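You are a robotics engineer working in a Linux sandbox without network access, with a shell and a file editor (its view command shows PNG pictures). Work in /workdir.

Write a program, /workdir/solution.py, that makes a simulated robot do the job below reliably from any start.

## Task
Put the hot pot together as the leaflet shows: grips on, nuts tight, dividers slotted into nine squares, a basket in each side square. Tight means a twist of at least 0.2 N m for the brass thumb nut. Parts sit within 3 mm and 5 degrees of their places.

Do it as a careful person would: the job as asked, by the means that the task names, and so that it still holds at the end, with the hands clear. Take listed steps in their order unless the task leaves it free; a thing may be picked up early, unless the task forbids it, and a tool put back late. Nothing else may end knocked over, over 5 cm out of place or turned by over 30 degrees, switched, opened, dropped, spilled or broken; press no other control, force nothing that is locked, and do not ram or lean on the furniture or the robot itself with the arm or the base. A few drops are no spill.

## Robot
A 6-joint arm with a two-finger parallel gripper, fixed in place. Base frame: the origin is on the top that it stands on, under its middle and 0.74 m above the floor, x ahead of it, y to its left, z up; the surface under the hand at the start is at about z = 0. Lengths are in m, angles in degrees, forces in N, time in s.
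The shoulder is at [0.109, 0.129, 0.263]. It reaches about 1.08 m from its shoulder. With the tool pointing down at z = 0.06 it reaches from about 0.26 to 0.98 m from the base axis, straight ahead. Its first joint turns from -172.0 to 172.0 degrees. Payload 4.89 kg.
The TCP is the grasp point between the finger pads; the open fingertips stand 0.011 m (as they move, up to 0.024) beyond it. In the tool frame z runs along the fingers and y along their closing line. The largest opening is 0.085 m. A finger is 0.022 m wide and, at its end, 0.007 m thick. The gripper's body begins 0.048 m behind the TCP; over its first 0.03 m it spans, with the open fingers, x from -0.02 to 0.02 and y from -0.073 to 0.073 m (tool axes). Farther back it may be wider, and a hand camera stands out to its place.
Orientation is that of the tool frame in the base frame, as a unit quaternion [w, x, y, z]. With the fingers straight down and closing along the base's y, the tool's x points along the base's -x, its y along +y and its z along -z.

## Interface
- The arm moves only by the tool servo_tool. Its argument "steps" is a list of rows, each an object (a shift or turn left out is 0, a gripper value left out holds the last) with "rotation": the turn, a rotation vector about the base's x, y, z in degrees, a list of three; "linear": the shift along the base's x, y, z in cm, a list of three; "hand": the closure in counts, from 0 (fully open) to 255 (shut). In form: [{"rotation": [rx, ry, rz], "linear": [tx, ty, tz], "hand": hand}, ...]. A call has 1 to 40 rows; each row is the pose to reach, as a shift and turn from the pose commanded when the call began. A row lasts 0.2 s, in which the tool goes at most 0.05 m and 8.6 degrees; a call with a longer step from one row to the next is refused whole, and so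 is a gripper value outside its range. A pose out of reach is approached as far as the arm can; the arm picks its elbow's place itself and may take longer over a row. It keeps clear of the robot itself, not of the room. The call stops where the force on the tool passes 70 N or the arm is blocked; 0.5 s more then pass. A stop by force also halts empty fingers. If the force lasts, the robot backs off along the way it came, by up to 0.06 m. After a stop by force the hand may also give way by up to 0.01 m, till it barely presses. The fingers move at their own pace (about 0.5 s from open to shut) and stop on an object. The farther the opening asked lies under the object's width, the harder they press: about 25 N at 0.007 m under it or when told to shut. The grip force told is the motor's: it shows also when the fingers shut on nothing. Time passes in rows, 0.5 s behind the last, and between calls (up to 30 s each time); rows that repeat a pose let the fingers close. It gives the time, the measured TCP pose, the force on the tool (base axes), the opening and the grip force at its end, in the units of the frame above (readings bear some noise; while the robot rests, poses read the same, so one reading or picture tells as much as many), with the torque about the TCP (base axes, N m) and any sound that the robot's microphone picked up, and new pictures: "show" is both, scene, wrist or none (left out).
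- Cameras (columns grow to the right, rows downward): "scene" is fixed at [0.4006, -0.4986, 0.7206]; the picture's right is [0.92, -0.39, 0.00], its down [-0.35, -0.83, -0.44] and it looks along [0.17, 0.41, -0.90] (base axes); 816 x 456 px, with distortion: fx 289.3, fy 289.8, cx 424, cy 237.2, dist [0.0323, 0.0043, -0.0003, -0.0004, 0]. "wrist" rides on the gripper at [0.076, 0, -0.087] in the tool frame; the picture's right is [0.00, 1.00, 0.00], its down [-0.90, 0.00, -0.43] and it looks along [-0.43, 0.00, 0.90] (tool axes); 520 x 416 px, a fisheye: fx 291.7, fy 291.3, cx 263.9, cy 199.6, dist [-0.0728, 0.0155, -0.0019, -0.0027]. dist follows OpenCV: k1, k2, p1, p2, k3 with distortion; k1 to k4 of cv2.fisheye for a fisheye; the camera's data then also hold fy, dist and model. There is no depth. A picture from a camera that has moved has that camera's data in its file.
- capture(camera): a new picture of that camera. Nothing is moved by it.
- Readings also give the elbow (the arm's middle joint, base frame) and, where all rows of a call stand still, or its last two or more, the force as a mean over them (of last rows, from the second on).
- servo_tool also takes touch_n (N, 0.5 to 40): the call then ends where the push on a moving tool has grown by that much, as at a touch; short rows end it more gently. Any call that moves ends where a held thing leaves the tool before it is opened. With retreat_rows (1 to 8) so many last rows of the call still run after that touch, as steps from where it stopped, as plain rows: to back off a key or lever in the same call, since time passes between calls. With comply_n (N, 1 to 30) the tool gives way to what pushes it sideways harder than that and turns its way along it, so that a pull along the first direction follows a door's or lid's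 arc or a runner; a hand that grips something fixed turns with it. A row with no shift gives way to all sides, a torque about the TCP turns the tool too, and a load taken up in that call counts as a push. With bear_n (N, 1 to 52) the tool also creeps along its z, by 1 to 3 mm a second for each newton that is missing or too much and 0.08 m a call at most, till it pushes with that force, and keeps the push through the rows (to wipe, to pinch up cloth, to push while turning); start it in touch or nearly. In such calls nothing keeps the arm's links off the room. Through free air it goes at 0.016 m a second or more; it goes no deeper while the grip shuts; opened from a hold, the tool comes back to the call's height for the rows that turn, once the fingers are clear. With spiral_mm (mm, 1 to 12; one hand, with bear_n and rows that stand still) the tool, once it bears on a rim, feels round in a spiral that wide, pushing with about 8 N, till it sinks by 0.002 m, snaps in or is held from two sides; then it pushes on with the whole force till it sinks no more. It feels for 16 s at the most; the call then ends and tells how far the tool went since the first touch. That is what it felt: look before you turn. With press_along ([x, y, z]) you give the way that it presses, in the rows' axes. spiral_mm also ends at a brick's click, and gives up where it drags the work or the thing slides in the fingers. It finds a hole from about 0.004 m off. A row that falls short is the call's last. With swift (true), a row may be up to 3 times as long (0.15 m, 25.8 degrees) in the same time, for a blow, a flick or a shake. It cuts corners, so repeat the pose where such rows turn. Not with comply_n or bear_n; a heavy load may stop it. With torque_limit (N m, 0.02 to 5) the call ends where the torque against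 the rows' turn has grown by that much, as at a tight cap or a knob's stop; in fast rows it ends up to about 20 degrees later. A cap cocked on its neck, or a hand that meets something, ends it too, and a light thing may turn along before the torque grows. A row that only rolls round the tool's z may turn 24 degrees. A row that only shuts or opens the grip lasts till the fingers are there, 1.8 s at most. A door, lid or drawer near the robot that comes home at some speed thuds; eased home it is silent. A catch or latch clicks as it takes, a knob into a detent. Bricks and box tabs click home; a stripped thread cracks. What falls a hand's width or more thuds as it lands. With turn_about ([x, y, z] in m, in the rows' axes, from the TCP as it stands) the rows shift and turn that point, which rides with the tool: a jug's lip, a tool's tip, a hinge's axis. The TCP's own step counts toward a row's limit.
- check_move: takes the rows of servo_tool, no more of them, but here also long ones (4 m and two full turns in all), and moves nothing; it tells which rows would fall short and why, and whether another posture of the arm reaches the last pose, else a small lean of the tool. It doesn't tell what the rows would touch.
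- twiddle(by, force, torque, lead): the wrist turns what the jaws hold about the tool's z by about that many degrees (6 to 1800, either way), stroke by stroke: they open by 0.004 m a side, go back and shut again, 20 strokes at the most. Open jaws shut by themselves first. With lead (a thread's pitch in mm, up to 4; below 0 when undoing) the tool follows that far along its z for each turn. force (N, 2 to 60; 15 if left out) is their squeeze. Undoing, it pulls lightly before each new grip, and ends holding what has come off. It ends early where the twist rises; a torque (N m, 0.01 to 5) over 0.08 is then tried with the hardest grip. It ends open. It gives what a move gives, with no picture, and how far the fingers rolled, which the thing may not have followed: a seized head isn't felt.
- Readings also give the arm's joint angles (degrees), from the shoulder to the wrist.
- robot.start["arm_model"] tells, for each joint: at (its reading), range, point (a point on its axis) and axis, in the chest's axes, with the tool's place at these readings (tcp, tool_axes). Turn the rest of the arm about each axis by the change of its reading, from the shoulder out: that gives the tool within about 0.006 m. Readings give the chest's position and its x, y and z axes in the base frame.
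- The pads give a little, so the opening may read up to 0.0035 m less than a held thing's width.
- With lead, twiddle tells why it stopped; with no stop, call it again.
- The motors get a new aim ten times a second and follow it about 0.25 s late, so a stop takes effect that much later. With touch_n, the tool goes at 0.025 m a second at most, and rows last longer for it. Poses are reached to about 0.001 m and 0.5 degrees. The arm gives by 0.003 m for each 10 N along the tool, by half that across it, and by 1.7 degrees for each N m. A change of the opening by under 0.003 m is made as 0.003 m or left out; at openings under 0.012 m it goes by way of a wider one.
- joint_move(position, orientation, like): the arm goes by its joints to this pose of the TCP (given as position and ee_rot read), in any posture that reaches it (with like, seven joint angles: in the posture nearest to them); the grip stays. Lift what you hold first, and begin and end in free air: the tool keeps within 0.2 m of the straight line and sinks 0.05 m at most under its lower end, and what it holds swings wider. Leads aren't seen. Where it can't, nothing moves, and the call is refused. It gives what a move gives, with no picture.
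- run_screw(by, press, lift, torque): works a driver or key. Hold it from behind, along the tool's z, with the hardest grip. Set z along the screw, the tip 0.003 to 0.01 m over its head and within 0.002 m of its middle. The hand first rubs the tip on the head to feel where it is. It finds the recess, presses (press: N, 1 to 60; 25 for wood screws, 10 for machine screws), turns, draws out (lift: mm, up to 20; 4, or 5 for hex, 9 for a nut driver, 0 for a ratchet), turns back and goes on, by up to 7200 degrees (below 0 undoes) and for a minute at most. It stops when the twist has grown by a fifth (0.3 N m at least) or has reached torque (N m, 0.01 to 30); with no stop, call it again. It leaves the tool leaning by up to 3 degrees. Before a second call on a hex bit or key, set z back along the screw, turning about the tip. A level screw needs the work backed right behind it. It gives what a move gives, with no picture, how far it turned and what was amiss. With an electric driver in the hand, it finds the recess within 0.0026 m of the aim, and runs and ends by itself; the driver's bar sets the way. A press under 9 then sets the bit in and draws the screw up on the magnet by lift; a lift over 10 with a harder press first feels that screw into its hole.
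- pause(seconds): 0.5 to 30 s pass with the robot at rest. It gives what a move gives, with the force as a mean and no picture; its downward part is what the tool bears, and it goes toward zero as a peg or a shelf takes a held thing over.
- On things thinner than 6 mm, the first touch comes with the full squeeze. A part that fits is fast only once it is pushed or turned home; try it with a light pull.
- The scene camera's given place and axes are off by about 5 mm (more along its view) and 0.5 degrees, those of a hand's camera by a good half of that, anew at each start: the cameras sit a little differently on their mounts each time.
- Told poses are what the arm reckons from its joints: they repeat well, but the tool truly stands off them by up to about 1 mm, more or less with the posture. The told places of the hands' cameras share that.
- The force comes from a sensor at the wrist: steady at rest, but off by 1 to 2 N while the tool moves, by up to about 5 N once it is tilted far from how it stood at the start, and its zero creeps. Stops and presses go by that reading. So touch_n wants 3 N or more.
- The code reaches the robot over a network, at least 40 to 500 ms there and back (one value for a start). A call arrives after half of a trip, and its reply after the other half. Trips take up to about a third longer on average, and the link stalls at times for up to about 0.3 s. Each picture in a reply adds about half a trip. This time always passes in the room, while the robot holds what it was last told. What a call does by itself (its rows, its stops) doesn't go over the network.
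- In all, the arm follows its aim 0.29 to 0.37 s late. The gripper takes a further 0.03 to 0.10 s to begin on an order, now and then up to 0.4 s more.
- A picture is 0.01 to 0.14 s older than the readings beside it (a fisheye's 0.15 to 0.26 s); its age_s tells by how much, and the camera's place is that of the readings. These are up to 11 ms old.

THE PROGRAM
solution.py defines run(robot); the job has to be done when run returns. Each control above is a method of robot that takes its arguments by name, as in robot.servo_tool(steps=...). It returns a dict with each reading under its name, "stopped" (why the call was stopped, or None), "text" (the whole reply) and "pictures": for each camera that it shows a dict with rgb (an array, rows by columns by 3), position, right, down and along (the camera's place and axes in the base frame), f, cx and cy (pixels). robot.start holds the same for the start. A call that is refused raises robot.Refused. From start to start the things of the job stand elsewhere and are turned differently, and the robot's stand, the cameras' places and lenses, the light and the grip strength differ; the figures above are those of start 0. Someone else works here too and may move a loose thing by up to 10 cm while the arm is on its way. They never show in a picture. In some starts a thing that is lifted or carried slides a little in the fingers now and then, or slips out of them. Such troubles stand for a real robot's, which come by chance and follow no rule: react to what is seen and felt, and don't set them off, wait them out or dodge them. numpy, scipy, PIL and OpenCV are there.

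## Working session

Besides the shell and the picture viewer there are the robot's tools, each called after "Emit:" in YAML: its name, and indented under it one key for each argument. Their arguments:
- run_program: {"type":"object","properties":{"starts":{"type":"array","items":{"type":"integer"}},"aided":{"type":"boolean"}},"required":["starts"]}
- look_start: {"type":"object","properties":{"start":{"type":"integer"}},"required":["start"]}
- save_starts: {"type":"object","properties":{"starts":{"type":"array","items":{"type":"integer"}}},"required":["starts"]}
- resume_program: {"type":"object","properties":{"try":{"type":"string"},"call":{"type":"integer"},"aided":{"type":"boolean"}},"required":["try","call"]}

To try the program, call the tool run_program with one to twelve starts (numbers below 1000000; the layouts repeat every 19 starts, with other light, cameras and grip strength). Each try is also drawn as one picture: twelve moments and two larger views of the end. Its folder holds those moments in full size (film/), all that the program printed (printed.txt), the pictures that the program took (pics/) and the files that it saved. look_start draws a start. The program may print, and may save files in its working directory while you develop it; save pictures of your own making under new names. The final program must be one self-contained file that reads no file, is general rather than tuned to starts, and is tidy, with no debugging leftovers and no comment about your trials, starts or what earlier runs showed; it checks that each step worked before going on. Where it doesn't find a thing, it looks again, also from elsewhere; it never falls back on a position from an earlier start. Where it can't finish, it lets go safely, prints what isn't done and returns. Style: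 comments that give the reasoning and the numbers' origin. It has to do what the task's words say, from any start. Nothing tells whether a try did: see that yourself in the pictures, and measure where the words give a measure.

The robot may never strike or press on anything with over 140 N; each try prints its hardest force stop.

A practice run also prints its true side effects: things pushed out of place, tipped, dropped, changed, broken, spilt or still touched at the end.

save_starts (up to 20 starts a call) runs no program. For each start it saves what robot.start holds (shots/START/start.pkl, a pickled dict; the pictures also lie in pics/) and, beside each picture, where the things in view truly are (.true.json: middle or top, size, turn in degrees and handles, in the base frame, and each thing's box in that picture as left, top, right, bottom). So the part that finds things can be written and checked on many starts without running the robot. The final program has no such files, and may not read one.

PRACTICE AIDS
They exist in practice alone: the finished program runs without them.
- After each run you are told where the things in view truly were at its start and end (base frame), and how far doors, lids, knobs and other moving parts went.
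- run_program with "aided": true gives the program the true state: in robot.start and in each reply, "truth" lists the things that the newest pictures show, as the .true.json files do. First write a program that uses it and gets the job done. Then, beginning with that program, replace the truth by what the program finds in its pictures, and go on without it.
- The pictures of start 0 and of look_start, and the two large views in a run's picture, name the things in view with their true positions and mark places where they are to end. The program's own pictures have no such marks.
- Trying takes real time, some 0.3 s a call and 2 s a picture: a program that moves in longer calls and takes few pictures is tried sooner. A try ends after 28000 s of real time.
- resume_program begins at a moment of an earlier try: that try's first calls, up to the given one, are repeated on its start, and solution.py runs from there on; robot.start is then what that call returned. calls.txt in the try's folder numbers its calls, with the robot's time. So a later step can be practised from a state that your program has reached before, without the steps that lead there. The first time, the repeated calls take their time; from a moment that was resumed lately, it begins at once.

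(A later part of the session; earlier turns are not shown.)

```bash
cd /workdir/dev && cat src/90_job.py src/60_cell.py src/t13.py src/dbg.py build.sh
```

```text
# ---------------------------------------------------------------------------------- the job

MOST_SETBACKS, MOST_STEPS = 14, 50             # on the way to one seat
# A picture that shows next to nothing can leave a fit without data; new ones are taken then, too.
SETBACKS = (Trouble, ArithmeticError, LookupError, ValueError)


class Job(Rescuer):
    def finish(self, seat):
        self.stray = None
        if seat.kind == "nut":
            self.tighten(seat)
        self.filled.append(seat)
        self.lost = None
        self.pot.kind = POT_KINDS[len(self.fitted("grip"))]

    def fill(self, seat):
        retaken = bool(self.held)
        if not retaken:
            self.arm.jaws(0.085)
            self.look_into_pot(self.arm.pose[3], self.arm.pose[3] + 180.0)
            if seat.kind == "divider":
                self.fetch_divider(seat.slots_up, seat.on(self.pot))
            else:
                self.fetch_part(seat.kind, seat.on(self.pot))
        self.put(seat, retaken)
        if seat.kind == "basket":
            self.centre(seat)
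        self.lost = self.pot.point(seat.place)         # till it is known to sit
        self.let_go()
        if not self.sits(seat, self.arm.look):
            raise Trouble(f"the {seat.kind} does not sit in its place")
        self.finish(seat)

    def inspect(self):
        """Only the baskets stand loose in the finished pot, so they are checked once more, with the
        slack by which two looks at the same one differ."""
        self.arm.jaws(0.085)
        self.look_into_pot(self.arm.pose[3], self.arm.pose[3] + 180.0)
        for seat in [seat for seat in self.filled if seat.kind == "basket"]:
            knob = seat.on(self.pot)[0].middle
            if not self.sits(seat, functools.partial(self.look_at, knob, 0.2), slack=0.0005):
                self.filled.remove(seat)
                raise Astray("a basket has left its place", knob)

    def mend(self, trouble):
        """Frees the hand after a setback. A part that would not go in is set down, to be taken anew."""
        if isinstance(trouble, Astray):
            self.lost = trouble.spot
        if self.held and not isinstance(trouble, Dropped):
            self.put_aside()
            self.move_on()
        else:
            self.back_off()

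    def work(self):
        trouble, steps, setbacks = None, collections.Counter(), collections.Counter()
        while True:
            seats, stage = self.open_seats(), len(self.filled)
            steps[stage] += 1
            if steps[stage] > MOST_STEPS or setbacks[stage] > MOST_SETBACKS:
                raise Trouble("too many setbacks")
            note('==', seats[0].kind if seats else 'inspect', bool(trouble), self.lost)  #DBG
            try:
                if trouble:
                    self.mend(trouble)
                elif self.pot_may_go_home(seats):
                    self.slide_pot(self.home)
                    self.home = None
                elif not seats:
                    return self.inspect()
                elif self.lost is None:
                    self.fill(seats[0])
                elif seat := self.recover(seats):
                    self.finish(seat)
                trouble = None
            except SETBACKS as setback:
                print(f"Setback: {setback}")
                note('TROUBLE', setback, '' if isinstance(setback, Trouble) else __import__('traceback').format_exc())  #DBG
                trouble = setback
                setbacks[stage] += 1
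                if isinstance(setback, Dropped):
                    self.held = None

    def leave(self):
        """Sets down what is still held, on a free spot or else right below, and takes the hand clear."""
        with contextlib.suppress(*SETBACKS):
            if self.held:
                self.put_aside()
        with contextlib.suppress(Trouble):
            while self.held and not self.arm.feel(raised(self.arm.pose, -0.1), 4.0, pace=0.004):
                pass
        with contextlib.suppress(Trouble):
            self.back_off()


def run(robot):
    job = Job(robot)
    try:
        job.survey()
        job.work()
    except SETBACKS as trouble:
        job.leave()
        missing = [seat.kind for seat in SEATS if seat not in job.filled]
        print(f"Stopped: {trouble}. Not done: {', '.join(missing) or 'the last check'}.")
# ---------------------------------------------------------------------------------- the bench

CAMERA = np.array([0.076, 0.0, -0.087])        # the hand camera in the tool's axes
OVER_ALL = 0.40                                # a TCP height that clears even the leaflet
OVER_PARTS = KNOB_TOP + 0.02                   # what travels lower may meet a basket that was moved
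TURNS = np.array([0, 20, -20, 45, -45, 90, -90, 135, -135, 180])    # to try, the smallest first


class Bench:
    """What is known of the things on the table, and moving and looking among them."""

    def __init__(self, robot):
        self.robot = robot
        self.arm = Arm(robot)
        self.pot = self.rack = None
        self.room = []             # the leaflet and the wall behind it
        self.overview = []         # the first pictures of the table
        self.parts = []            # grips, nuts and baskets that stand on the table
        self.racked = []           # the dividers in the rack
        self.emptied = None        # the grasp with which the last one was taken from there
        self.filled = []           # the pot's seats that have their parts
        self.lost = None           # a spot near which a part has gone astray
        self.stray = None          # that part, any way up, once it has been seen
        self.dragged = np.zeros(3)  # how far the rack was pulled from its place
        self.home = None           # the pot's own place, while it is slid aside
        self.held = None           # in the tool's axes

    def fitted(self, *kinds):
        return [seat.on(self.pot)[0] for seat in self.filled if seat.kind in kinds]

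    def blocks(self, but=()):
        things = [self.pot, self.rack, *self.room, *self.parts, *self.fitted("basket")]
        return ([b for thing in things if thing and thing not in but for b in blocks_of(thing)]
                + ([block_round(self.stray)] if self.stray and self.stray not in but else []))

    def details(self):
        """The same obstacles, but with the pot and the rack piece by piece, and without the stray."""
        things = [*self.room, *self.parts, *self.racked, *self.fitted(*SKINS)]
        return ([b for thing in things for b in blocks_of(thing)]
                + [b for thing in (self.pot, self.rack) if thing for b in details_of(thing)])

    def balls(self):
        hand = hand_balls(self.arm.opening)
        return np.vstack([hand, load_balls(self.held)]) if self.held else hand

    def way(self, start, goal, balls):
        hang = max((balls[:, 3] - balls[:, :3] @ tool_axes(pose)[2]).max() for pose in (start, goal))
        return route(start, goal, balls, self.blocks(), OVER_PARTS + hang)

    def travel(self, goals):
        """Goes to the first of these poses that the arm can get to; returns its index."""
        goals, balls, stops = np.array(goals), self.balls(), 0
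        for index in np.flatnonzero(clearance(goals, balls, self.blocks()) > 0.002):
            rows = self.way(self.arm.pose, goals[index], balls)
            if rows is None:
                continue
            try:
                self.arm.follow(rows)
                return index
            except Stuck as stuck:
                note('STUCK', stuck)  #DBG
                stops += 1
                if stops > 1 or "out of reach" not in str(stuck):
                    raise
        raise NoWay("the arm has no free way there")

    def look_at(self, target, away, yaws=None, tilts=(0, 15, 30, 45), high=10.0):
        """A picture of a point from `away`, with the first of these tilts and yaws that the arm
        can get to. The camera looks 25 degrees ahead of the fingers, which hide the picture's
        lower half; so the target is put `high` degrees above the picture's middle."""
        goals = []
        for tilt, yaw in itertools.product(tilts, self.arm.pose[3] + TURNS if yaws is None else yaws):
            pose = make_pose(target, yaw, tilt + high - 25.0)
            sight = heading(yaw) * math.sin(math.radians(tilt)) - UP * math.cos(math.radians(tilt))
            goals.append(shifted(pose, -away * sight - tool_axes(pose) @ CAMERA))
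        self.travel(goals)
        return self.arm.look()

    def look_round(self, point):
        """Four pictures from above a point, which show the table to about 0.55 m round it."""
        swing = posture(make_pose(point, 0.0)[None])[1][0]
        views = []
        for turn in (-135, -45, 45, 135):
            with contextlib.suppress(NoWay):
                self.travel([make_pose(point, swing + turn)])
                views.append(self.arm.look())
        return views or [self.arm.look()]

    def rise(self):
        """Goes up from the start pose. Far round to its right, the arm also has to swing forward
        to get its elbow past the pole."""
        start = to_polar(self.arm.pose)
        for swing in range(0, 45, 5):
            rows = polar_path([start, above(start + [0, swing, 0, 0, 0, 0], OVER_ALL)])
            if is_free(rows, self.arm.pose, self.balls(), [], 0.015):
                self.arm.follow(rows)
                return

    def survey(self):
        """Finds the pot, the leaflet and the parts, and the true mount of the hand camera."""
        self.rise()
        self.arm.jaws(0.085)
        views = self.find_pot()
        self.see_room(views)

        # Pictures from two heights tell the camera's shift on its mount from its tilt, and those
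        # with the pot far to one side tell its roll. As told, the camera is 3 mm off, and the
        # grips' holes have 0.6 mm of play. The room to stand aside is along the leaflet.
        facing = self.room[0].yaw if self.room else bearing(self.pot.place)
        stations = [(turn, side) for turn, sides in ((0, (-1, 0, 1)), (180, (1, 0, -1))) for side in sides]
        for turn, side in stations:
            spot = self.pot.point([0, 0, 0.06]) + 0.2 * side * heading(facing + 90.0)
            with contextlib.suppress(NoWay):           # the other stations will do
                views.append(self.look_at(spot, 0.28, facing + turn + TURNS, (15, 0, 30)))
        self.pot, share, self.arm.mount = fit(views, self.pot, ON_TABLE, (12, 6, 3, 2), calibrate=True)
        note('calib', self.pot, share, self.arm.mount[:3] * 1e3, np.degrees(self.arm.mount[3:]), *self.room)  #DBG
        self.arm.find_bias()
        note('bias', self.arm.bias * 1e3)  #DBG
        if share < 0.45:
            raise Trouble("the pot's outline does not fit the pictures")
        self.overview = views
        self.see_room(views)
        self.update_parts(views, self.pot.place, 0.62)

    def see_room(self, views):
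        for _, place, yaw in spot_leaflets(views, self.pot.place)[:1]:
            leaflet = upright("leaflet", place, yaw)
            self.room = [leaflet, spot_wall(views, leaflet)]

    def find_pot(self):
        """From above, a pot scores about 0.75 and other things about 0.3; from afar they are closer.
        The arm only moves over a sure one, or else over the best that it saw from where it started."""
        room = (SHOULDER, 0.9)
        found = spot_pots([View(self.robot.capture(camera="scene")["pictures"]["scene"])], *room)
        if not found or found[0][0] < 0.55:
            found = sorted(found + spot_pots(self.look_round(self.arm.point), *room), key=lambda f: -f[0])
        for _, place, _ in found[:4]:
            views = self.look_round(place + OVER_ALL * UP)
            for score, place, yaw in spot_pots(views, place, 0.35)[:1]:
                note('pot', score, found[0][0])  #DBG
                if score > 0.45:
                    self.pot = upright("pot", place, yaw)
                    return views
        raise Trouble("the pot was not found")

    def update_parts(self, views, centre, half):
        """Takes over what these pictures show within `half` of a point, and forgets things that
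        they ought to show there but do not."""
        def in_sight(thing):
            top = thing.point([0, 0, PATCHES[thing.kind][1]])[None, None]
            return apart(thing.place, centre) < half - 0.01 and any(
                np.isfinite(view.read(view.rgb[..., 0], top)).all() for view in views)

        fixed = [b for thing in (self.pot, *self.room) for b in blocks_of(thing)]
        if not self.rack or apart(self.rack.place, centre) < half:
            # Its dividers hide much of the rack, so its colour gives its place only within 4 cm.
            for _, place, _ in spot_parts(views, "rack", centre, half, fixed)[:1]:
                if not self.rack or apart(place, self.rack.place) > 0.05:
                    self.rack = upright("rack", place, self.rack.yaw if self.rack else 0.0)
        if self.rack:
            fixed.append(block(self.rack.place, 0.0, 0.0, 0.0, RACK_TOP, 0.1))
        for kind in LOOSE_KINDS:
            elsewhere = [part.point(BODIES[kind])
                         for part in (*self.fitted(kind), self.stray) if part and part.kind == kind]
            found = spot_parts([view.without(elsewhere) for view in views], kind, centre, half, fixed)
            note('spot', kind, [(round(s, 2), *p[:2].round(3).tolist(), int(y)) for s, p, y in found])  #DBG
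            seen = [upright(kind, place, yaw) for _, place, yaw in found]
            self.parts = seen + [part for part in self.parts if part.kind != kind or not (
                in_sight(part) or any(apart(part.place, other.place) < 0.025 for other in seen))]
        note('rack', self.rack)  #DBG

    def table_pieces(self):
        """Spots round the pot from which, together, the whole table within reach shows."""
        spots = [self.pot.point(radius * heading(turn + 45 * radius))
                 for radius, turn in itertools.product((0.25, 0.5), range(0, 360, 45))]
        blocks = STAND + [b for thing in self.room for b in blocks_of(thing)]
        return [spot for spot in spots if distance(spot, blocks) > 0.03 and apart(spot, SHOULDER) < 1.05]

    def search(self, found):
        """Looks over the table, piece by piece, till `found()` holds; tells whether it does."""
        for spot in self.table_pieces():
            if found():
                break
            with contextlib.suppress(NoWay):           # the other pieces overlap this one
                self.update_parts([self.look_at(spot, 0.38)], spot, 0.25)
        return found()



def run(robot):
    j = Job(robot); j.survey()
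    rng = np.random.default_rng(int(abs(j.arm.mount[0]) * 1e9))
    del SEATS[5:]; del SEATS[3]
    Fitter.tighten = lambda s, seat: None
    done = {1}
    put = Fitter.put
    def drop(s, seat, retaken):
        k = len(s.filled)
        if k in done: return put(s, seat, retaken)
        done.add(k)
        out = unit((s.rack.place - s.pot.place) * [1, 1, 0])
        gap = apart(s.rack.place, s.pot.place)
        goals = []
        for _ in range(40):
            if seat.kind == 'divider':
                spot = s.pot.place + out * rng.uniform(0.145, max(0.16, gap - 0.12)) + np.cross(UP, out) * rng.uniform(-0.06, 0.06)
                yaw = bearing(out) + 90 + rng.uniform(-20, 20) + rng.choice([0, 180])
                goals.append(raised(tool_pose(s.held, upright('divider', spot, yaw)), 0.10) + [0, 0, 0, 0, 0, rng.choice([-25, 25])])
            else:
                a = s.pot.yaw + rng.choice([90, -90]) + rng.uniform(-40, 40)
                spot = s.pot.place + heading(a) * (0.082 if seat.kind == 'grip' else 0.092)
                goals.append(raised(tool_pose(s.held, upright(seat.kind, spot, a + rng.choice([90, -90]))), 0.085))
        s.travel(goals); s.arm.jaws(0.04); s.arm.servo([{}] * 3); note('INJECTED', k, gap)
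        raise Dropped('injected', s.arm.point)
    Fitter.put = drop
    try: j.work()
    except Trouble as t: print('Stopped', t); j.leave()

_LOG = open('log.txt', 'w')
_ROBOT = {'n': 0, 'clock': 0}
def _fmt(x):
    if isinstance(x, Thing):
        return f"{x.kind}[{x.place[0]*1e3:.1f},{x.place[1]*1e3:.1f},{x.place[2]*1e3:.1f} yaw {x.yaw:.2f} tilt {np.degrees(x.axes[2,0]):.1f},{np.degrees(x.axes[2,1]):.1f}]"
    if isinstance(x, (float, np.floating)): return f"{x:.4g}"
    if isinstance(x, np.ndarray): return np.array2string(x, precision=4 if np.abs(x).max(initial=0) < 1.5 else 2, suppress_small=True, max_line_width=300)
    if isinstance(x, (list, tuple)): return '(' + ' '.join(_fmt(y) for y in x) + ')'
    return str(x)
def note(*a):
    _LOG.write(f"[{_ROBOT['n']} {_ROBOT['clock']}] " + ' '.join(_fmt(x) for x in a) + '\n'); _LOG.flush()
class _Spy:
    def __init__(s, r): s._r = r; s.start = r.start; s.Refused = r.Refused; s.calls = []
    def __getattr__(s, name):
        f = getattr(s._r, name)
        def g(**kw):
            r = f(**kw); _ROBOT['n'] += 1; _ROBOT['clock'] = r.get('clock', _ROBOT['clock'])
            s.calls.append((_ROBOT['n'], name, kw, {k: ({c: {a: b for a, b in p.items() if a != 'rgb'} for c, p in v.items()} if k == 'pictures' else v) for k, v in r.items()}))
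            if r.get('stopped'): note('  STOP', name, r['stopped'].replace('the force on the tool changed by as much as was asked','touch').split('; the commanded')[0], r.get('position'), r.get('ft_force'), r.get('opening'))
            snd = [l for l in r['text'].split('\n') if 'sound' in l or 'heard' in l]
            if snd: note('  SOUND', snd)
            return r
        return g
_run = run
def run(robot):
    import pickle, time
    spy = _Spy(robot); t = time.process_time()
    try: _run(spy)
    finally:
        note('cpu', time.process_time() - t); pickle.dump(spy.calls, open('calls.pkl', 'wb'))

# practice only: let go of the load part way, to try the recovery
_INJ = {'left': None, 'plan': None, 'count': 0}
_close_on, _let_go = Picker.close_on, Fitter.let_go
def _close(s, grasp):
    _close_on(s, grasp)
    if _INJ['plan'] and grasp.thing.place[2] < 0.05:
        _INJ['left'] = _INJ['plan'](grasp.thing.kind)
        if _INJ['left'] is not None: note('ARMED', grasp.thing.kind, _INJ['left'])
Picker.close_on = _close
_servo = Arm.servo
def _servo_inj(s, rows, **o):
    if _INJ['left'] is not None and ('touch_n' in o or 'hand' in rows[0]): _INJ['left'] = None
    if _INJ['left'] is not None and 'linear' in rows[0]:
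        p = np.array([[0, 0, 0]] + [r['linear'] for r in rows]) / 100
        d = np.cumsum(np.linalg.norm(np.diff(p, axis=0), axis=1))
        if d[-1] > _INJ['left']:
            k = min(int(np.argmax(d > _INJ['left'])) + 1, len(rows) - 1); _INJ['left'] = None
            rows = [dict(r) for r in rows[:k + 2]]
            for r in rows[k:]: r['hand'] = float(np.interp(min(0.085, s.opening + 0.025), JAW_OPENINGS, JAW_COUNTS))
            with contextlib.suppress(Dropped): _servo(s, rows, **o)
            _servo(s, [{'hand': 255.0}] * 3)
            note('INJECTED', s.point)
            e = Dropped("it slipped out of the fingers", s.point); e.injected = True
            raise e
        _INJ['left'] -= d[-1]
    return _servo(s, rows, **o)
Arm.servo = _servo_inj

_measure = Rescuer.seat_under
def _dump(s, part, seats):
    import pickle
    T = lambda t: t and (t.kind, t.place.copy(), t.axes.copy())
    pickle.dump(dict(pot=T(s.pot), rack=T(s.rack), stray=T(s.stray), part=T(part), room=[T(t) for t in s.room], parts=[T(t) for t in s.parts],
        racked=[T(t) for t in s.racked], filled=[SEATS.index(x) for x in s.filled], bias=s.arm.bias, misses=s.misses, n=len(s.overview)), open('state%d.pkl' % _ROBOT['n'], 'wb'))
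    return _measure(s, part, seats)
Rescuer.seat_under = _dump
#!/bin/bash
# build.sh [final | test-file]
cd /workdir
if [ "$1" = final ]; then cat dev/src/[0-9][0-9]_*.py | grep -v '#DBG' > solution.py
elif [ -n "$1" ]; then cat dev/src/[0-9][0-9]_*.py dev/src/$1 dev/src/dbg.py > solution.py
else cat dev/src/[0-9][0-9]_*.py dev/src/dbg.py > solution.py; fi
python3 -m py_compile solution.py && wc -l solution.py
```

```bash
cd /workdir/dev && sed -n 1,345p src/85_recover.py
```

```text
# ---------------------------------------------------------------------------------- recovering

MOST_LEAN = 63.0                               # of the tool, beyond which the wrist comes too low
X, Y = np.eye(3)[:2]
ROUND = heading(np.arange(0.0, 180.0, 15.0))

# Where a part that lies any way up can be pinched: (point, closing line, width, cost). Holds far
# from the middle cost more, since the part may pivot in them.
HOLDS = {"grip": [([x, 0.0, MIDDLES["grip"]], axis, width, 80.0 * abs(x)) for x in (0.0, 0.028, -0.028)
                  for axis, width in ((Y, 2 * GRIP_HALF[1]), (UP, GRIP_HEIGHT))]
         + [(MIDDLES["grip"] * UP, X, 2 * GRIP_HALF[0], 4.0)],
         "nut": [(MIDDLES["nut"] * UP, axis, 2 * NUT_RADIUS, 0.0) for axis in ROUND]
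         + [(NUT_HEIGHT / 2 * UP, UP, NUT_HEIGHT, 3.0)],
         "basket": [(MIDDLES["basket"] * UP, axis, 2 * KNOB_RADIUS, 0.0) for axis in ROUND]
         + [(BASKET_RIM / 2 * UP, axis, 2 * BASKET_RADIUS, 6.0) for axis in ROUND],
         "divider": [([x, 0.0, z], axis, width, 50.0 * abs(x)) for x in (0.0, 0.05, -0.05, 0.07, -0.07, 0.09, -0.09)
                     for z, axis, width in ((DIVIDER_HEIGHT - 0.006, Y, 0.002), (0.006, Y, 0.002),
                                            (DIVIDER_HEIGHT / 2, UP, DIVIDER_HEIGHT))]}

Pinch = collections.namedtuple("Pinch", "cost pose width opening held")
Slide = collections.namedtuple("Slide", "opening poses end")
AMPLE = 0.02                                   # room round the hand that is all it needs


def turned(axis, angle):
    return Rotation.from_rotvec(np.radians(angle) * np.asarray(axis)).as_matrix()


def lean_of(axes):
    return np.degrees(np.arccos(np.clip(-axes[..., 2, 2], -1.0, 1.0)))


def pinches(part):
    """Ways to pinch a part from above or at a slant, deep between the pads or at their very tips.
    The pads may take a divider's faces askew, as it turns into line with them when lifted."""
    found = []
    for point, axis, width, cost in HOLDS[part.kind]:
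        across = Y if abs(axis[0]) > 0.99 else unit(np.cross(axis, np.cross(X, axis)))
        skews = (0, 15, -15, 30, -30) if width < 0.003 else (0,)
        sides = (0.0,) if part.kind == "divider" else (0.0, 0.007, -0.007)
        for sign, turn, skew in itertools.product((1, -1), range(0, 360, 15), skews):
            opening = min(0.085, width + (0.010 if width == DIVIDER_HEIGHT else 0.015) + 0.0002 * abs(skew))
            own = turned(axis, turn) @ np.column_stack([across, sign * axis, np.cross(across, sign * axis)])
            axes = part.axes @ turned(X, skew) @ own
            if lean_of(axes) > MOST_LEAN:
                continue
            for side, past in itertools.product(sides, (0.008, 0.005, 0.002)):
                on_pad = np.array([side, 0.0, finger_reach(width) - past])
                effort = cost + (lean_of(axes) / 35) ** 2 + abs(skew) / 15 + 150 * abs(side) + 400 * (0.008 - past)
                found.append(Pinch(effort, pose_of(part.point(point) - axes @ on_pad, axes), width, opening,
                                   Thing(part.kind, on_pad - point @ own, own.T)))
    return found


def corner_at(point, opening, yaw, pitch=0.0, roll=0.0):
    """The pose that has the lowest part of the fingertips (22 mm by 7 mm each) at a point."""
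    pose = make_pose(point, yaw, pitch, roll)
    axes = tool_axes(pose)
    corner = -np.sign(axes[2, :2].round(3)) * [0.011, opening / 2 + 0.007]
    return shifted(pose, -axes @ [*corner, finger_reach(opening)])


def laid_flat(divider, height):
    x, y = heading(bearing(divider.axes[:, 0])), math.copysign(1.0, divider.axes[2, 1]) * UP
    return centred("divider", np.array([*divider.middle[:2], height + 0.001]), np.column_stack([x, y, np.cross(x, y)]))


def edge_pinches(divider):
    """A divider that lies flat stands only 2 mm proud. The pads' square ends ride up on so low an
    edge, but their corners bite; and as it may pivot on those, they have to take it at its middle.
    These poses have the corners level with its face."""
    found = []
    for x, turn, pitch in itertools.product((0.0, 0.008, -0.008), (0.0, 180.0), (-12, 12, -20, -30)):
        point = divider.point([x, 0.0, MIDDLES["divider"]]) + 0.001 * UP
        pose = corner_at(point, DIVIDER_HEIGHT, bearing(divider.axes[:, 0]) + turn, pitch)
        found.append(Pinch(50.0 * abs(x) + abs(pitch + 12) / 100, pose, DIVIDER_HEIGHT, DIVIDER_HEIGHT + 0.008,
                           in_tool(divider, raised(pose, -0.002))))
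    return found


def taps(part):
    """An opening, and the points at which fingertips set so can press on a part, each with the poses
    just over it. Leaning both ways at once, shut fingers reach to 1.06 m from the first joint."""
    leans = [(0, 0), (-20, 0), (20, 0), (0, 20), (0, -20), (-40, 0), (0, 40), (0, -40)]
    if part.kind == "divider":
        spots = [(0.0, 0.0), (0.04, 0.0), (-0.04, 0.0), *itertools.product((0.08, -0.08), (0.0, 0.015, -0.015))]
        opening, points = 0.014, [part.point([x, 0.0, MIDDLES["divider"] + z]) for x, z in spots]
    else:
        top = part.skin[part.skin[:, 2] > part.skin[:, 2].max() - 0.003]
        level_grip = part.kind == "grip" and abs(part.axes[2, 0]) < 0.03
        opening, points = 0.0, top.mean(0) + np.outer((0.0, 0.03, -0.03) if level_grip else 0.0, part.axes[:, 0])
        leans += [(-40, 35), (-40, -35)]
    yaws = bearing(part.axes[:, 0]) + np.arange(0.0, 360.0, 30.0)
    poses = np.array([corner_at(0.006 * UP, opening, yaw, *lean) for lean in leans for yaw in yaws])
    return opening, [(point, shifted(poses, point)) for point in points]


def trailing(part, hitch, yaw):
    """The shift and the turn of a part, about the point at which it is pulled one way, for each
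    centimetre of that. Fingertips can't twist a divider, but it trails after them along a tractrix:
    pulled sideways 7 cm from its middle, it turns about a point 10.5 cm beyond that, as a radius of
    gyration of 86 mm has it."""
    lengths, lever = np.arange(0.0, 0.205, 0.01), apart(hitch, part.middle) * (part.kind == "divider")
    angle, fading = wrap(yaw - bearing(hitch - part.middle)), np.exp(-lengths * lever / (lever ** 2 + 0.086 ** 2))
    cosine, sine, _ = heading(angle / 2)
    return np.outer(lengths, heading(yaw)), angle - 2 * np.degrees(np.arctan2(sine * fading, cosine))


def backed(poses, by):
    """Poses drawn back along their own fingers."""
    return shifted(poses, -by * tool_axes(poses)[..., 2])


def gap_to(points, balls):
    return (np.linalg.norm(points[:, None] - balls[:, :3], axis=-1) - balls[:, 3]).min()


class Rescuer(Fitter):
    """Finds a part that has fallen or lies awkwardly, and stands it up on a free spot. Each time
    that it has let go of the part it looks at it anew, so it does not matter how the part settles."""
    misses = 0                     # tries at the part since the hand last had hold of it

    def look_around(self, target, away, tilts, yaw):
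        """Pictures of a point from four sides, each at the first tilt that has it in plain sight.
        For sides that the arm can't get to, those between them stand in, and last the view from above."""
        views, blocks = [], self.details()
        stations = [(yaw + turn, tilts) for turn in (0, 90, 180, 270, 315, 225, 135, 45)]
        for side, choice in [*stations, (yaw, [0])]:
            eyes = [target + away * turned(heading(side + 90.0), -tilt) @ UP for tilt in choice]
            clear = [tilt for tilt, eye in zip(choice, eyes) if in_sight(target[None], eye, blocks)]
            turns = TURNS[:3] if any(choice) else TURNS
            with contextlib.suppress(NoWay):
                views.append(self.look_at(target, away, side + turns, clear or [min(choice)]))
            if len(views) == 4:
                break
        return views

    def floor_under(self, part):
        return POT_FLOOR if apart(part.middle, self.pot.place) < RIM_RADIUS else 0.0

    def levelled(self, views, grip, share):
        """The pot's wall mirrors a grip's colour, but not its sharp outline. That counts instead if it
        fits a grip that lies level, as it then does by 0.7 or more."""
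        level = upright("grip", [*grip.middle[:2], self.floor_under(grip)], bearing(grip.axes[:, 0]))
        level, sharp, _ = fit(views, level, ON_TABLE, (14, 6, 3))
        return (level, sharp) if sharp > 0.6 else (grip, share)

    def seen_near(self, views, kind, spot, reach):
        """Parts of a kind near a spot that are not where one is known to be, the plainest first."""
        if len(views) < 2:
            return []
        if kind == "divider":
            shunned = STAND + [b for thing in self.room for b in blocks_of(thing)]
            known = self.racked + self.fitted(kind)
            across = [seat.on(self.pot)[0] for seat in self.open_seats() if not seat.slots_up]
            fits = fit_plates(views, spot, reach, self.pot, known, across, self.details(), shunned)
        else:
            known = [part for part in self.parts if part.kind == kind] + self.fitted(kind)
            views = [view.without([part.point(BODIES[kind]) for part in known]) for view in views]
            fits = [fit_body(views, kind, point, self.details())
                    for point in crossings(views, kind, spot, reach, self.details())[:3]]
        if kind == "grip":
            fits = [self.levelled(views, part, share) for part, share in fits if part]
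        note('near', [(part, share) for part, share in fits])  #DBG
        return [part for part, share in sorted(fits, key=lambda pair: -pair[1]) if share > 0.4]

    def measure_stray(self, views=()):
        """Looks at the stray from close by and at a slant; tells whether it is there."""
        kind, middle = self.stray.kind, self.stray.middle
        yaw = bearing(self.stray.axes[:, 0])
        yaw += 90.0 * round(wrap(self.arm.pose[3] - yaw) / 90.0)
        close = self.look_around(middle, 0.2 if kind in ("grip", "nut") else 0.26, (40, 25, 10, 55), yaw)
        found = self.seen_near(close if len(close) > 2 else [*close, *views], kind, middle, 0.07)
        self.stray = found[0] if found else None
        return bool(found)

    def locate(self, kind, spot):
        """Looks for a stray part where it was last seen, then round a spot, then all over the table.
        If it isn't found, and wasn't lost on the pot, it may stand with the others after all."""
        if self.stray and self.stray.kind == kind and self.measure_stray():
            return
        self.stray = None
        for centre in [spot, *self.table_pieces()]:
            inward = min(1.0, 0.85 / apart(centre, SHOULDER))
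            target = (SHOULDER + inward * (centre - SHOULDER)) * [1, 1, 0] + 0.08 * UP
            views = self.look_around(target, 0.29, (25, 10), self.arm.pose[3])
            for self.stray in self.seen_near(views, kind, target, 0.3):
                if self.measure_stray(views):
                    break
            if views:
                self.update_parts(views, target, 0.2)
            if self.stray:
                return
        if apart(spot, self.pot.place) > LUG_END:
            self.lost = None
        raise Trouble(f"the {kind} is nowhere to be seen")

    def table_round(self, centre, half, radius):
        """A coarse plan of the table, and for each cell the table's share within `radius` of it."""
        plan = Plan(self.overview, centre, half + radius, 0.0, 0.02)
        return plan, plan.mean_over(plan.share("table"), ring(0.0, radius), radius, 0.0)

    def free_spots(self, room, shunned=()):
        """Places well on the table that have this much room round them. The arm gets round a spot
        most easily at about 0.6 m from its first joint, and not too far right, where the pole is."""
        plan, table = self.table_round(self.pot.place, 0.4, room + 0.05)
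        gaps, out = distance(plan.points, [*self.blocks(but=[self.stray]), *STAND, *shunned]), plan.points - SHOULDER
        awkward = (np.maximum(0.0, np.abs(np.linalg.norm(out[..., :2], axis=-1) - 0.6) - 0.1)
                   + 0.2 * ramp(bearing(out), -55.0, -100.0)
                   + 0.1 * np.linalg.norm(plan.points - self.arm.point, axis=-1))
        worth = 1.0 + np.minimum(gaps, room + 0.06) - awkward
        best = plan.peaks(lambda _: worth, [0.0], 0.0, 0.07, (table > 0.75) & (gaps > room))
        return [place for _, place, _ in best[:10]]

    def can_pinch(self, poses, opening, width, blocks):
        """For poses at which the jaws shut or open, the least gap on the hand's way there."""
        gaps = np.minimum(*[clearance(poses, hand_balls(jaws), blocks) for jaws in (opening, width)])
        for way in (backed(poses, 0.015), *(raised(backed(poses, 0.03), lift) for lift in (0.0, 0.025, 0.05, 0.1))):
            free = gaps > 0
            if free.any():
                gaps[free] = np.minimum(gaps[free], clearance(way[free], hand_balls(opening), blocks))
        return gaps

    def lies_flat(self, part):
        return part.kind == "divider" and part.skin[:, 2].max() < self.floor_under(part) + 0.005

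    def free_pinches(self, part):
        """The pinches with which the hand gets to a part, the best first."""
        floor = block(part.place, 0.0, 0.0, 0.0, -0.001, 5.0)
        blocks = [b for b in self.details() if distance(part.middle, [b]) < 0.35]
        options = edge_pinches(part) if self.lies_flat(part) else pinches(part)
        jaws, found = operator.attrgetter("width", "opening"), []
        for (width, opening), group in itertools.groupby(sorted(options, key=jaws), jaws):
            body = hand_balls(width)[hand_balls(width)[:, 2] < -0.03]
            group = [pinch for pinch in group if gap_to(pinch.held.skin, body) > 0.002]
            poses = np.array([pinch.pose for pinch in group]).reshape(-1, 6)
            gaps = self.can_pinch(poses, opening, width, blocks)
            over_floor = clearance(poses, hand_balls(width), [floor])
            found += [pinch._replace(cost=pinch.cost + 500.0 * max(0.0, 0.006 - gap))
                      for pinch, gap, over in zip(group, gaps, over_floor) if gap > 0.0005 and over > 0]
        return sorted(found, key=lambda pinch: pinch.cost)

    def table_pose(self, held, width, up, slack, spots):
        """The best pose for letting go of a part on the table, with `up` (in the tool's axes)
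        within `slack` of upright; or None. A nut or basket that is laid on its side has to leave
        room for the hand to lean in from its top."""
        lean = math.degrees(math.acos(np.clip(-up[2], -1.0, 1.0)))
        opening, blocks = min(0.085, width + 0.012), self.blocks(but=[self.stray])
        for eased in np.linspace(0.0, min(slack, lean), 4):
            if lean - eased > MOST_LEAN:
                continue
            upward = turned(unit(np.cross(UP, up) + 1e-9), eased) @ up
            balls, skin = hand_balls(opening), held.skin
            height = max(-(skin @ upward).min(), (balls[:, 3] - balls[:, :3] @ upward).max() - 0.002)
            if height + (skin @ upward).min() > 0.005:
                continue           # the hand would meet the table first, and the part would fall
            leans = np.degrees([math.asin(-upward[0]), math.atan2(-upward[1], -upward[2])])
            for spot in spots:
                poses = np.array([make_pose(height * UP, yaw, *leans) for yaw in np.arange(0.0, 360.0, 20.0)])
                poses[:, :2] = (spot - tool_axes(poses) @ skin.mean(0))[:, :2]
                gaps = np.minimum(self.can_pinch(poses, opening, width, blocks), posture(poses)[0] / 2)
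                if held.kind in ROUND_KINDS and abs(up @ held.axes[:, 2]) < 0.5:
                    tops = bearing(tool_axes(poses) @ held.axes[:, 2])
                    next_poses = np.array([make_pose(spot + 0.03 * UP, yaw, -45.0) for yaw in tops])
                    gaps = np.minimum(gaps, clearance(next_poses, balls, blocks))
                if gaps.max() > 0.003:
                    return poses[np.argmax(np.minimum(gaps, 0.015) - 0.002 * self.turning(poses) - (gaps <= 0.003))]
        return None

    def rim_places(self, divider):
        """Where else a divider can lie across the pot's rim, either face up, with its top edge
        standing 17 mm out over it, so that the hand can take it by its faces and stand it up. Those
        that the hand gets at in the most ways come first."""
        rated = []
        for turn in (90, -90, 105, -105, 75, -75, 120, -120, 60, -60):     # clear of the nuts
            out = heading(self.pot.yaw + turn)
            pair = [Thing("divider", self.pot.place + 0.075 * out + (RIM_TOP + 0.001) * UP,
                          np.column_stack([side * np.cross(UP, out), side * UP, out])) for side in (1, -1)]
            ways = sum(pinch.held.axes[2, 2] < -0.7 for pinch in self.free_pinches(pair[0]))
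            if ways and np.linalg.norm(pair[0].middle - divider.middle) > 0.012:
                rated.append((min(ways, 12), pair))
        return [place for _, pair in sorted(rated, key=lambda entry: -entry[0]) for place in pair]

    def plan_move(self, part, skip):
        """A pinch and a pose at which to let go that bring a part nearer to standing upright: at
        once if that can be done; else by way of its side (a nut) or of the pot's rim (a divider);
        else just out into the open; or None. The `skip` best pinches have failed before."""
        spots = self.free_spots(0.12 if part.kind == "divider" else 0.06)
        options = self.free_pinches(part)

        def on_table(up, slack):
            return lambda pinch: self.table_pose(pinch.held, pinch.width, up(pinch.held.axes), slack, spots)

        def on_rim(pinch):
            poses = np.array([tool_pose(pinch.held, place) for place in rim]).reshape(-1, 6)
            poses = poses[lean_of(tool_axes(poses)) < MOST_LEAN]
            free = self.can_pinch(poses, pinch.opening, pinch.width, self.details()) > 0.0005
            return poses[free][0] if free.any() and pinch.width > 0.003 else None

        def nearer(axis):
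            return -axis * np.sign(axis[2] + 1e-9)

        def gets_there(pinch, goal):
            over = raised(backed(pinch.pose, 0.03), 0.1)
            carrying = np.vstack([hand_balls(pinch.width), load_balls(pinch.held)])
            return (self.way(self.arm.pose, over, hand_balls(pinch.opening)) is not None
                    and self.way(raised(pinch.pose, 0.09), raised(goal, 0.075), carrying) is not None)

        if part.kind == "divider":
            stages = [on_table(lambda axes: axes[:, 2], 0.0), on_rim, on_table(lambda axes: nearer(axes[:, 1]), 55.0)]
        elif part.kind == "grip":
            stages = [on_table(lambda axes: nearer(axes[:, 2]), 48.0)]
        else:
            stages = [on_table(lambda axes: axes[:, 2], 15.0),
                      on_table(lambda axes: unit(axes[2, 2] * axes[:, 2] - UP + 1e-9), 12.0),
                      on_table(lambda axes: -axes[:, 2], 15.0)]
        for stage in stages:
            rim = self.rim_places(part) if stage is on_rim else []
            tried, plans = set(), []
            for pinch in options:
                key = (pinch.width, *pinch.held.axes.round(2).ravel())
                goal = None if key in tried else stage(pinch)
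                if goal is None:
                    continue
                tried.add(key)
                if gets_there(pinch, goal):
                    plans.append((pinch.cost + (lean_of(tool_axes(goal)) / 35) ** 2, pinch, goal))
                if len(plans) > 5 + skip:
                    break
            if plans:
                note('stage', stages.index(stage), len(options), len(plans))  #DBG
                return sorted(plans, key=lambda plan: plan[0])[skip % len(plans)][1:]
        return None

    def reach_in(self, pose):
        """Goes to just behind a pose among the pot's or the rack's pieces, coming from above."""
        near = backed(pose, 0.03)
        self.travel([raised(near, lift) for lift in (0.05, 0.075, 0.1, 0.13)])
        if self.arm.feel(near, 6.0, pace=0.005):
            raise Trouble("the hand met something on its way down")
        self.arm.settle_on(near)

    def lift_out(self):
        """Lifts what is held, first 2 cm the way in which it comes free most easily."""
        start, blocks = self.arm.pose, self.details() + TABLE
```

```bash
cd /workdir/dev && sed -n 345,700p src/85_recover.py
```

```text
        start, blocks = self.arm.pose, self.details() + TABLE
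        skin = self.load(self.held).skin

        def ease(step):
            way = np.array([step / 3, step, step + 0.02 * UP, step + 0.04 * UP, step + 0.07 * UP])
            hand = clearance(shifted(start, way), hand_balls(self.width), blocks)
            load = distance(skin + way[:, None], blocks).min(1)
            return np.minimum(hand, 0.003).sum() + np.minimum(load, 0.003).sum() + 0.1 * step[2]

        step = max([0.02 * UP, *rings((0.012, 0.016), (0.018, 0.008))[::2]], key=ease)
        note('lift', step * 1e3)  #DBG
        out = shifted(start, step)
        if self.arm.feel(out, 15.0) or self.arm.feel(raised(out, 0.07), 15.0, pace=0.005):
            self.arm.feel(start, 8.0)
            kind, self.held = self.held.kind, None
            raise Trouble(f"the {kind} is caught on something")

    def pinch(self, pinch, flat):
        self.arm.jaws(pinch.opening)
        self.reach_in(pinch.pose)
        self.arm.feel(pinch.pose, 6.0)
        if np.linalg.norm(self.arm.point - pinch.pose[:3]) > 0.004:
            raise Trouble("the fingers met something short of the part")
        if flat:
            # The corners find the level of what it lies on. They swing down by 2 mm as they close
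            # in, and would jam there under the squeeze, so the hand first comes up by as much.
            self.arm.feel(raised(pinch.pose, -0.008), 3.0, pace=0.001)
            self.arm.servo([{"linear": [0.0, 0.0, 0.2]}] * 3)
        note('pinch', pinch.pose, pinch.width, pinch.held.place * 1e3)  #DBG
        if not self.arm.shut_on(pinch.width, over=0.008):
            raise Trouble(f"the jaws shut to {self.arm.opening * 1000:.1f} mm, which is no {pinch.held.kind}")
        self.width, self.held = pinch.width, pinch.held
        self.lift_out()
        self.stray = self.lost = None

    def room_round(self, part, blocks):
        """The gap that the hand would keep on pinching a part here, a divider lying flat."""
        if part.kind == "divider":
            flat = laid_flat(part, self.floor_under(part))
            if distance(flat.skin, blocks).min() < -0.002:
                return -1.0
            options = [pinch for pinch in edge_pinches(flat) if pinch.cost < 0.3]
            poses = np.array([pinch.pose for pinch in options])
            return self.can_pinch(poses, options[0].opening, options[0].width, blocks).max()
        standing = [b for b in blocks if b[5] > part.skin[:, 2].min() + 0.003]
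        column = part.middle * [1, 1, 0] + np.outer([0.01, LUG_TOP], UP)
        return distance(column, standing + STAND).min() - 0.035 if 0.35 < apart(part.middle, SHOULDER) < 0.9 else -1.0

    def slides(self, part, blocks):
        """The straight drags that a part allows, the shortest first. What it touches at first it may
        graze, but it has to draw away from that. Fingers that lean by 20 degrees hold it best; upright
        ones slip by up to 1 cm, and with the arm folded up they press in jolts."""
        opening, spots = taps(part)
        found = []
        for hitch, poses in spots:
            gaps = self.can_pinch(poses, opening, opening, blocks)
            order = np.argsort(0.0002 * np.abs(lean_of(tool_axes(poses)) - 22.0) - np.minimum(gaps, AMPLE))
            poses = poses[order[gaps[order] > 0.002][:12]]
            for yaw in bearing(part.axes[:, 0]) + np.arange(0.0, 360.0, 15.0) if len(poses) else ():
                shifts, turns = trailing(part, hitch, yaw)
                places = [Thing(part.kind, hitch + shift + spin @ (part.place - hitch), spin @ part.axes)
                          for shift, spin in zip(shifts, level_axes(turns))]
                gaps = distance(np.array([place.skin[::2] for place in places]), blocks + STAND).min(1)
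                least = np.minimum(0.002, min(0.0, gaps[0]) - 0.002 + 0.0003 * np.arange(len(gaps)))
                paths = poses[:, None] + np.outer(turns, np.eye(6)[3])
                paths[..., :3] = hitch + shifts + np.einsum("kij,nj->nki", level_axes(turns), poses[:, :3] - hitch)
                paths = paths[:, np.minimum.accumulate(gaps > least)]
                free = clearance(paths.reshape(-1, 6), hand_balls(opening), blocks).reshape(len(poses), -1) > 0.002
                free &= paths[..., 4:].any(-1) | (np.linalg.norm(paths[..., :2] - SHOULDER[:2], axis=-1) > 0.39)
                steps = np.minimum.accumulate(free, axis=1).sum(1)
                found += [Slide(opening, paths[np.argmax(steps > k), :k + 1], places[k]) for k in range(2, steps.max())]
        return sorted(found, key=lambda slide: len(slide.poses))

    def drags(self, part):
        """The first slides of the ways to get a part to where the hand has more room, the best first.
        The search tells places apart by 2 cm and 10 degrees, and goes on from the one that is the
        farthest from those it has tried, as the way out from between the pot and the rack may wind."""
        blocks = [b for b in self.details() if distance(part.middle, [b]) < 0.55]
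        if apart(part.middle, self.pot.place) > RIM_RADIUS:    # from outside, the pot may count as solid
            blocks = [b for b in blocks if apart(b, self.pot.place) > RIM_RADIUS] + blocks_of(self.pot)[:1]
        plan, table = self.table_round(part.middle, 0.35, 0.06)
        covered = distance(plan.points, [blocks_of(thing)[0] for thing in (self.pot, self.rack) if thing]) < 0.03
        ground = plan.points[(table > 0.5) | covered, :2]
        enough = np.clip(self.room_round(part, blocks) + 0.004, 0.006, AMPLE)
        here, way, tried, waiting, seen, rated = part, [], [], [], set(), []
        for _ in range(50):
            for slide in self.slides(here, blocks):
                key = (*np.round(slide.end.middle[:2] / 0.02), round(bearing(slide.end.axes[:, 0]) / 10))
                if key in seen or np.linalg.norm(ground - slide.end.middle[:2], axis=1).min(initial=1.0) > 0.015:
                    continue
                seen.add(key)
                if self.can_pinch(slide.poses[-1:], slide.opening, slide.opening, blocks) > 0.002:
                    waiting.append([*way, slide])
                    rated.append((min(AMPLE, self.room_round(slide.end, blocks)), waiting[-1]))
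                    if sum(room == AMPLE for room, _ in rated) > 5:
                        break
            if not waiting or any(room == AMPLE for room, _ in rated):
                break
            tried.append(here.skin)
            novelty = [np.linalg.norm(way[-1].end.skin - tried, axis=-1).max(1).min() - 0.02 * len(way)
                       for way in waiting]
            way = waiting.pop(np.argmax(novelty))
            here = way[-1].end
        rated.sort(key=lambda pair: 0.001 * len(pair[1]) - pair[0])
        return [way[0] for room, way in rated if room >= enough]

    def drag(self, part):
        """Slides a part under the pads, which hold better on it than it does on the table; tells
        whether there was a way to do that."""
        for opening, poses, there in self.drags(part)[:6]:
            self.arm.jaws(opening)
            with contextlib.suppress(NoWay):
                self.reach_in(poses[0])
                self.arm.feel(raised(poses[0], -0.01), 4.0)
                self.stray = there
                rows = self.arm.pose + ndimage.zoom(poses - poses[0], (36 / len(poses), 1), order=1)
                self.arm.servo(self.arm.rows_to(rows), bear_n=10.0, press_along=[0, 0, -1])
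                note('dragged', (poses[-1] - poses[0])[:4] * [1e3, 1e3, 1e3, 1], 'to', there.middle, bearing(there.axes[:, 0]), self.arm.reading['ft_force'])  #DBG
                self.arm.straight(raised(self.arm.pose, 0.005))
                self.back_off()
                return True
        return False

    def set_down(self, goal):
        """Feels the held part down till it stands, and loosens the jaws."""
        self.travel([raised(goal, lift) for lift in (0.05, 0.075, 0.1)])
        self.arm.settle_on(raised(goal, 0.02))
        self.press_down(goal[2], 4.0)
        note('set down', self.arm.pose, (self.arm.point[2] - goal[2]) * 1e3)  #DBG
        self.stray, self.held = self.load(self.held), None
        self.lost = self.stray.middle
        self.arm.straight(raised(self.arm.pose, 0.001))
        self.arm.jaws(min(0.085, self.width + 0.012))

    def back_off(self):
        """Loosens the jaws and, from among the things, draws the hand back along its fingers and up."""
        self.held = None
        if self.arm.opening < 0.08:
            self.arm.jaws(max(0.014, self.arm.opening + 0.005))
        if self.arm.point[2] < OVER_PARTS:
            self.arm.feel(backed(self.arm.pose, 0.03), 15.0, pace=0.005)
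            self.arm.straight(from_polar(above(to_polar(self.arm.pose), self.arm.point[2] + 0.08)[None])[0])

    def take_anew(self):
        """Shifts the loose jaws along a divider that stands on the table, to hold it as usual; its
        end then shows right under the camera."""
        divider = upright("divider", self.stray.middle * [1, 1, 0], self.stray.yaw)
        turn = 0 if abs(wrap(self.arm.pose[3] - divider.yaw)) < 90 else 180
        grasp = Grasp(divider, turn, -25, 0.002, 0.014, 0.0)
        self.arm.straight(grasp.pose)
        self.close_on(grasp)
        self.stray = self.lost = None
        shift, plain = divider_shift(self.arm.look(), self.load(self.held), (near_end(divider, self.arm.axes),))
        note('anew', shift * 1e3, plain)  #DBG
        if plain > 0.3:
            self.held = self.held.moved(np.array([shift, 0, 0, 0, 0, 0]))
        self.arm.straight(raised(self.arm.pose, 0.11))

    def put_aside(self, shunned=()):
        """Stands the held part on a free spot, from where it can be taken anew."""
        kind = self.held.kind
        goal = self.table_pose(self.held, self.width, self.held.axes[:, 2], 0.0 if kind == "divider" else 15.0,
                               self.free_spots(0.12 if kind == "divider" else 0.06, shunned))
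        if goal is None:
            raise Trouble(f"there is no free spot for the {kind}")
        self.set_down(goal)

    def make_room(self):
        """A divider that has fallen in beside the first one leaves the fingers no room. That one
        then goes back into the rack for the time being; tells whether this was the case."""
        stray = self.stray
        if len(self.fitted("divider")) != 1 or apart(stray.middle, self.pot.place) > RIM_RADIUS:
            return False
        choices = [Grasp(divider, 0, self.emptied.pitch, 0.002, 0.012, 0.0) for divider in self.filled[-1].on(self.pot)]
        self.arm.jaws(0.012)
        self.close_on(choices[self.travel([raised(grasp.pose, HOVER) for grasp in choices])])
        self.filled.pop()
        self.arm.feel(raised(self.arm.pose, 0.11), 15.0, pace=0.004)
        self.set_down(self.emptied.pose)
        self.racked.append(self.stray)
        self.stray, self.lost = stray, stray.middle
        self.back_off()
        return True

    def in_the_way(self, part):
        """The loose part, if any, that has to go before the hand can get at this one. At the end of
        its reach the arm lies low, so that may be one under the wrist, 0.3 m or so from the fingers."""
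        standing = self.parts
        near = sorted(standing, key=lambda other: apart(other.place, part.middle))
        try:
            for count, other in enumerate(near, 1):
                self.parts = near[count:]
                if apart(other.place, part.middle) < 0.45 and (self.plan_move(part, 0) or self.drags(part)):
                    return other
            return None
        finally:
            self.parts = standing

    def clear_way(self, part):
        """Stands a part that is in the way somewhere else, off the arm's line; tells whether it did."""
        other, stray = self.in_the_way(part), self.stray
        seats = other and next(seat for seat in SEATS if seat.kind == other.kind).on(self.pot)
        if not (other and self.best_grasp([other], seats, lambda _: self.blocks(but=[other]))):
            return False
        note('in the way', other)  #DBG
        self.fetch_part(other.kind, seats, other.place)
        inward = bearing(SHOULDER - part.middle)
        self.put_aside([block(part.middle + 0.2 * heading(inward), inward, 0.25, 0.2, KNOB_TOP)])
        self.parts.append(upright(other.kind, self.stray.place * [1, 1, 0], self.stray.yaw))
        self.stray, self.lost = stray, stray.middle
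        self.back_off()
        return True

    def rim_pinch(self, way):
        """A pose that pinches the pot's rim by a corner square, as nearly in line with `way` as leaves
        the hand free to go there; or None."""
        outs = sorted(heading(self.pot.yaw + np.arange(45.0, 360.0, 90.0)), key=lambda out: -abs(out @ way))
        shifts = np.array([share * way + lift * UP for share in (0.0, 0.5, 1.0) for lift in (0.0, HOVER, 0.11)])
        for out, turn in itertools.product(outs, (90, -90)):
            point = self.pot.place + (RIM_RADIUS - RIM_WIDTH / 2) * out + (RIM_TOP + 0.01) * UP
            pose = make_pose(point, bearing(out) + turn)       # the fingertips reach 14 mm down the wall
            if clearance(shifted(pose, shifts), hand_balls(0.025), self.blocks(but=[self.pot])).min() > 0.005:
                return pose
        return None

    def slide_pot(self, goal):
        self.arm.jaws(0.085)
        self.look_into_pot(self.arm.pose[3])
        way = goal - self.pot.place
        pose = self.rim_pinch(way)
        if pose is None:
            raise Trouble("the hand has no room to slide the pot")
        self.arm.jaws(0.025)
        self.travel([raised(pose, HOVER)])
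        if self.arm.feel(pose, 6.0, pace=0.005) or not self.arm.shut_on(RIM_WIDTH, over=0.003):
            raise Trouble("the jaws have missed the pot's rim")
        self.arm.feel(shifted(self.arm.pose, way), 25.0)
        note('slid pot', way * 1e3, (self.arm.point - pose[:3]) * 1e3, self.arm.reading['ft_force'])  #DBG
        self.pot.place = self.pot.place + (self.arm.point - pose[:3]) * [1, 1, 0]
        self.back_off()

    def gap_to_pot(self, part, place):
        """From a part to the pot, if that stood at this place; below 0 under a lug."""
        return distance(part.skin + self.pot.place - place, blocks_of(self.pot)).min()

    def uncover(self, part):
        """Slides the pot away from a part that has rolled under a lug, for the time being, and keeps it
        1 cm off everything else; tells whether there was call and room for that."""
        here = self.pot.place
        beside = apart(part.middle, here) > RIM_RADIUS and part.skin[:, 2].min() < 0.005
        if self.home is not None or not beside or self.gap_to_pot(part, here) > 0.03:
            return False
        others = STAND + [b for thing in (self.rack, *self.room, *self.parts) if thing for b in blocks_of(thing)]
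        outline = self.pot.point(np.vstack([rings((RIM_RADIUS, 0.0), (RIM_RADIUS, RIM_TOP)),
                                            sheet(LUG_END, GRIP_HALF[0], 0.01) + LUG_TOP * UP]))
        ways = [length * heading(bearing(here - part.middle) + turn)
                for length in (0.07, 0.05, 0.03) for turn in range(-75, 90, 15)]
        for way in sorted(ways, key=lambda way: -self.gap_to_pot(part, here + way)):
            gaps = distance(outline + np.linspace(0.0, way, 6)[:, None], others)
            if (gaps >= np.minimum(0.01, gaps[0])).all() and self.rim_pinch(way) is not None:
                self.home = here
                self.slide_pot(here + way)
                return True
        return False

    def pot_may_go_home(self, seats):
        """Whether the pot stands aside, and the part that it had covered has been fetched."""
        if self.home is None or self.held or self.lost is not None:
            return False
        left = [part for part in self.parts if seats and part.kind == seats[0].kind]
        return (all(self.gap_to_pot(part, self.home) > 0.03 for part in left)
                and self.rim_pinch(self.home - self.pot.place) is not None)

    def seat_under(self, part, seats):
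        """The one of these seats on which a part sits properly, if any."""
        for seat in seats:
            off = min(np.linalg.norm(part.place - place.place) + 0.0005 * part.tilt
                      + (0.0 if part.kind in ROUND_KINDS else 0.001 * abs(wrap(part.yaw - place.yaw)))
                      for place in seat.on(self.pot))
            if off < 0.01 and self.sits(seat, lambda: self.look_at(part.middle, 0.2)):
                return seat
        return None

    def stands_ready(self, part, seats):
        """Whether a part stands so that it can be fetched as usual; if so, it is listed for that."""
        if part.kind == "divider":
            along, across, _ = np.abs((part.middle - self.rack.place) @ self.rack.axes)
            high = abs(part.middle[2] + DIVIDER_HEIGHT / 2 - RACK_TOP)
            return part.tilt < 7 and high < 0.003 and along < 0.03 and across < 0.07
        standing = upright(part.kind, part.place * [1, 1, 0], part.yaw)
        if part.tilt < 10 and abs(part.place[2]) < 0.003 and self.best_grasp(
                [standing], seats[0].on(self.pot), lambda _: self.blocks(but=[self.stray])):
            self.parts.append(standing)
            return True
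        return False

    def recover(self, seats):
        """Finds the lost part and, unless it is fine where it lies, moves it once. Returns the seat
        that it turns out to sit on, if any. A divider that is stood up stays in the hand."""
        kind = seats[0].kind
        self.arm.jaws(0.085)
        self.look_into_pot(self.arm.pose[3])
        self.locate(kind, self.lost)
        part, self.lost = self.stray, self.stray.middle
        if (kind == "grip" and part.tilt > 90) or (kind == "divider" and not seats[0].slots_up):
            part = part.flipped()
        note('located', part, part.tilt)  #DBG
        seat = self.seat_under(part, seats)
        if seat:
            return seat
        if self.stands_ready(part, seats):
            self.stray = self.lost = None
            return None
        flat, skip = self.lies_flat(part), self.misses
        self.misses += 1           # till a pinch holds
        if flat:
            part = laid_flat(part, self.floor_under(part))
        elif kind == "divider" and np.abs(part.skin[:, 2] - RIM_TOP - 0.001).max() < 0.0045:
            part = laid_flat(part, RIM_TOP)
        if not (self.racked or self.fitted("divider")) and self.rack and apart(part.middle, self.rack.place) < 0.3:
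            self.find_dividers()
        # What a divider lies against may have been moved by its fall, so the hand wants room to spare.
        low = kind == "divider" and part.middle[2] < 0.016
        cramped = self.room_round(part, self.details()) < 0.012 if flat else low and skip % 2 == 0
        if (cramped or (skip == 2 and not flat)) and self.drag(part):
            return None
        plan = self.plan_move(part, skip)
        if not plan:
            if self.drag(part) or self.make_room() or self.clear_way(part) or self.uncover(part):
                return None
            raise Trouble(f"the hand cannot get at the {kind} where it lies")
        pinch, goal = plan
        self.pinch(pinch, flat)
        self.misses = 0
        self.set_down(goal)
        self.move_on()
        return None

    def move_on(self):
        """After setting a part down: a divider that stands would fall, so the hand stays on it."""
        if self.stray.kind == "divider" and self.stray.tilt < 5:
            self.take_anew()
        else:
            self.back_off()
```

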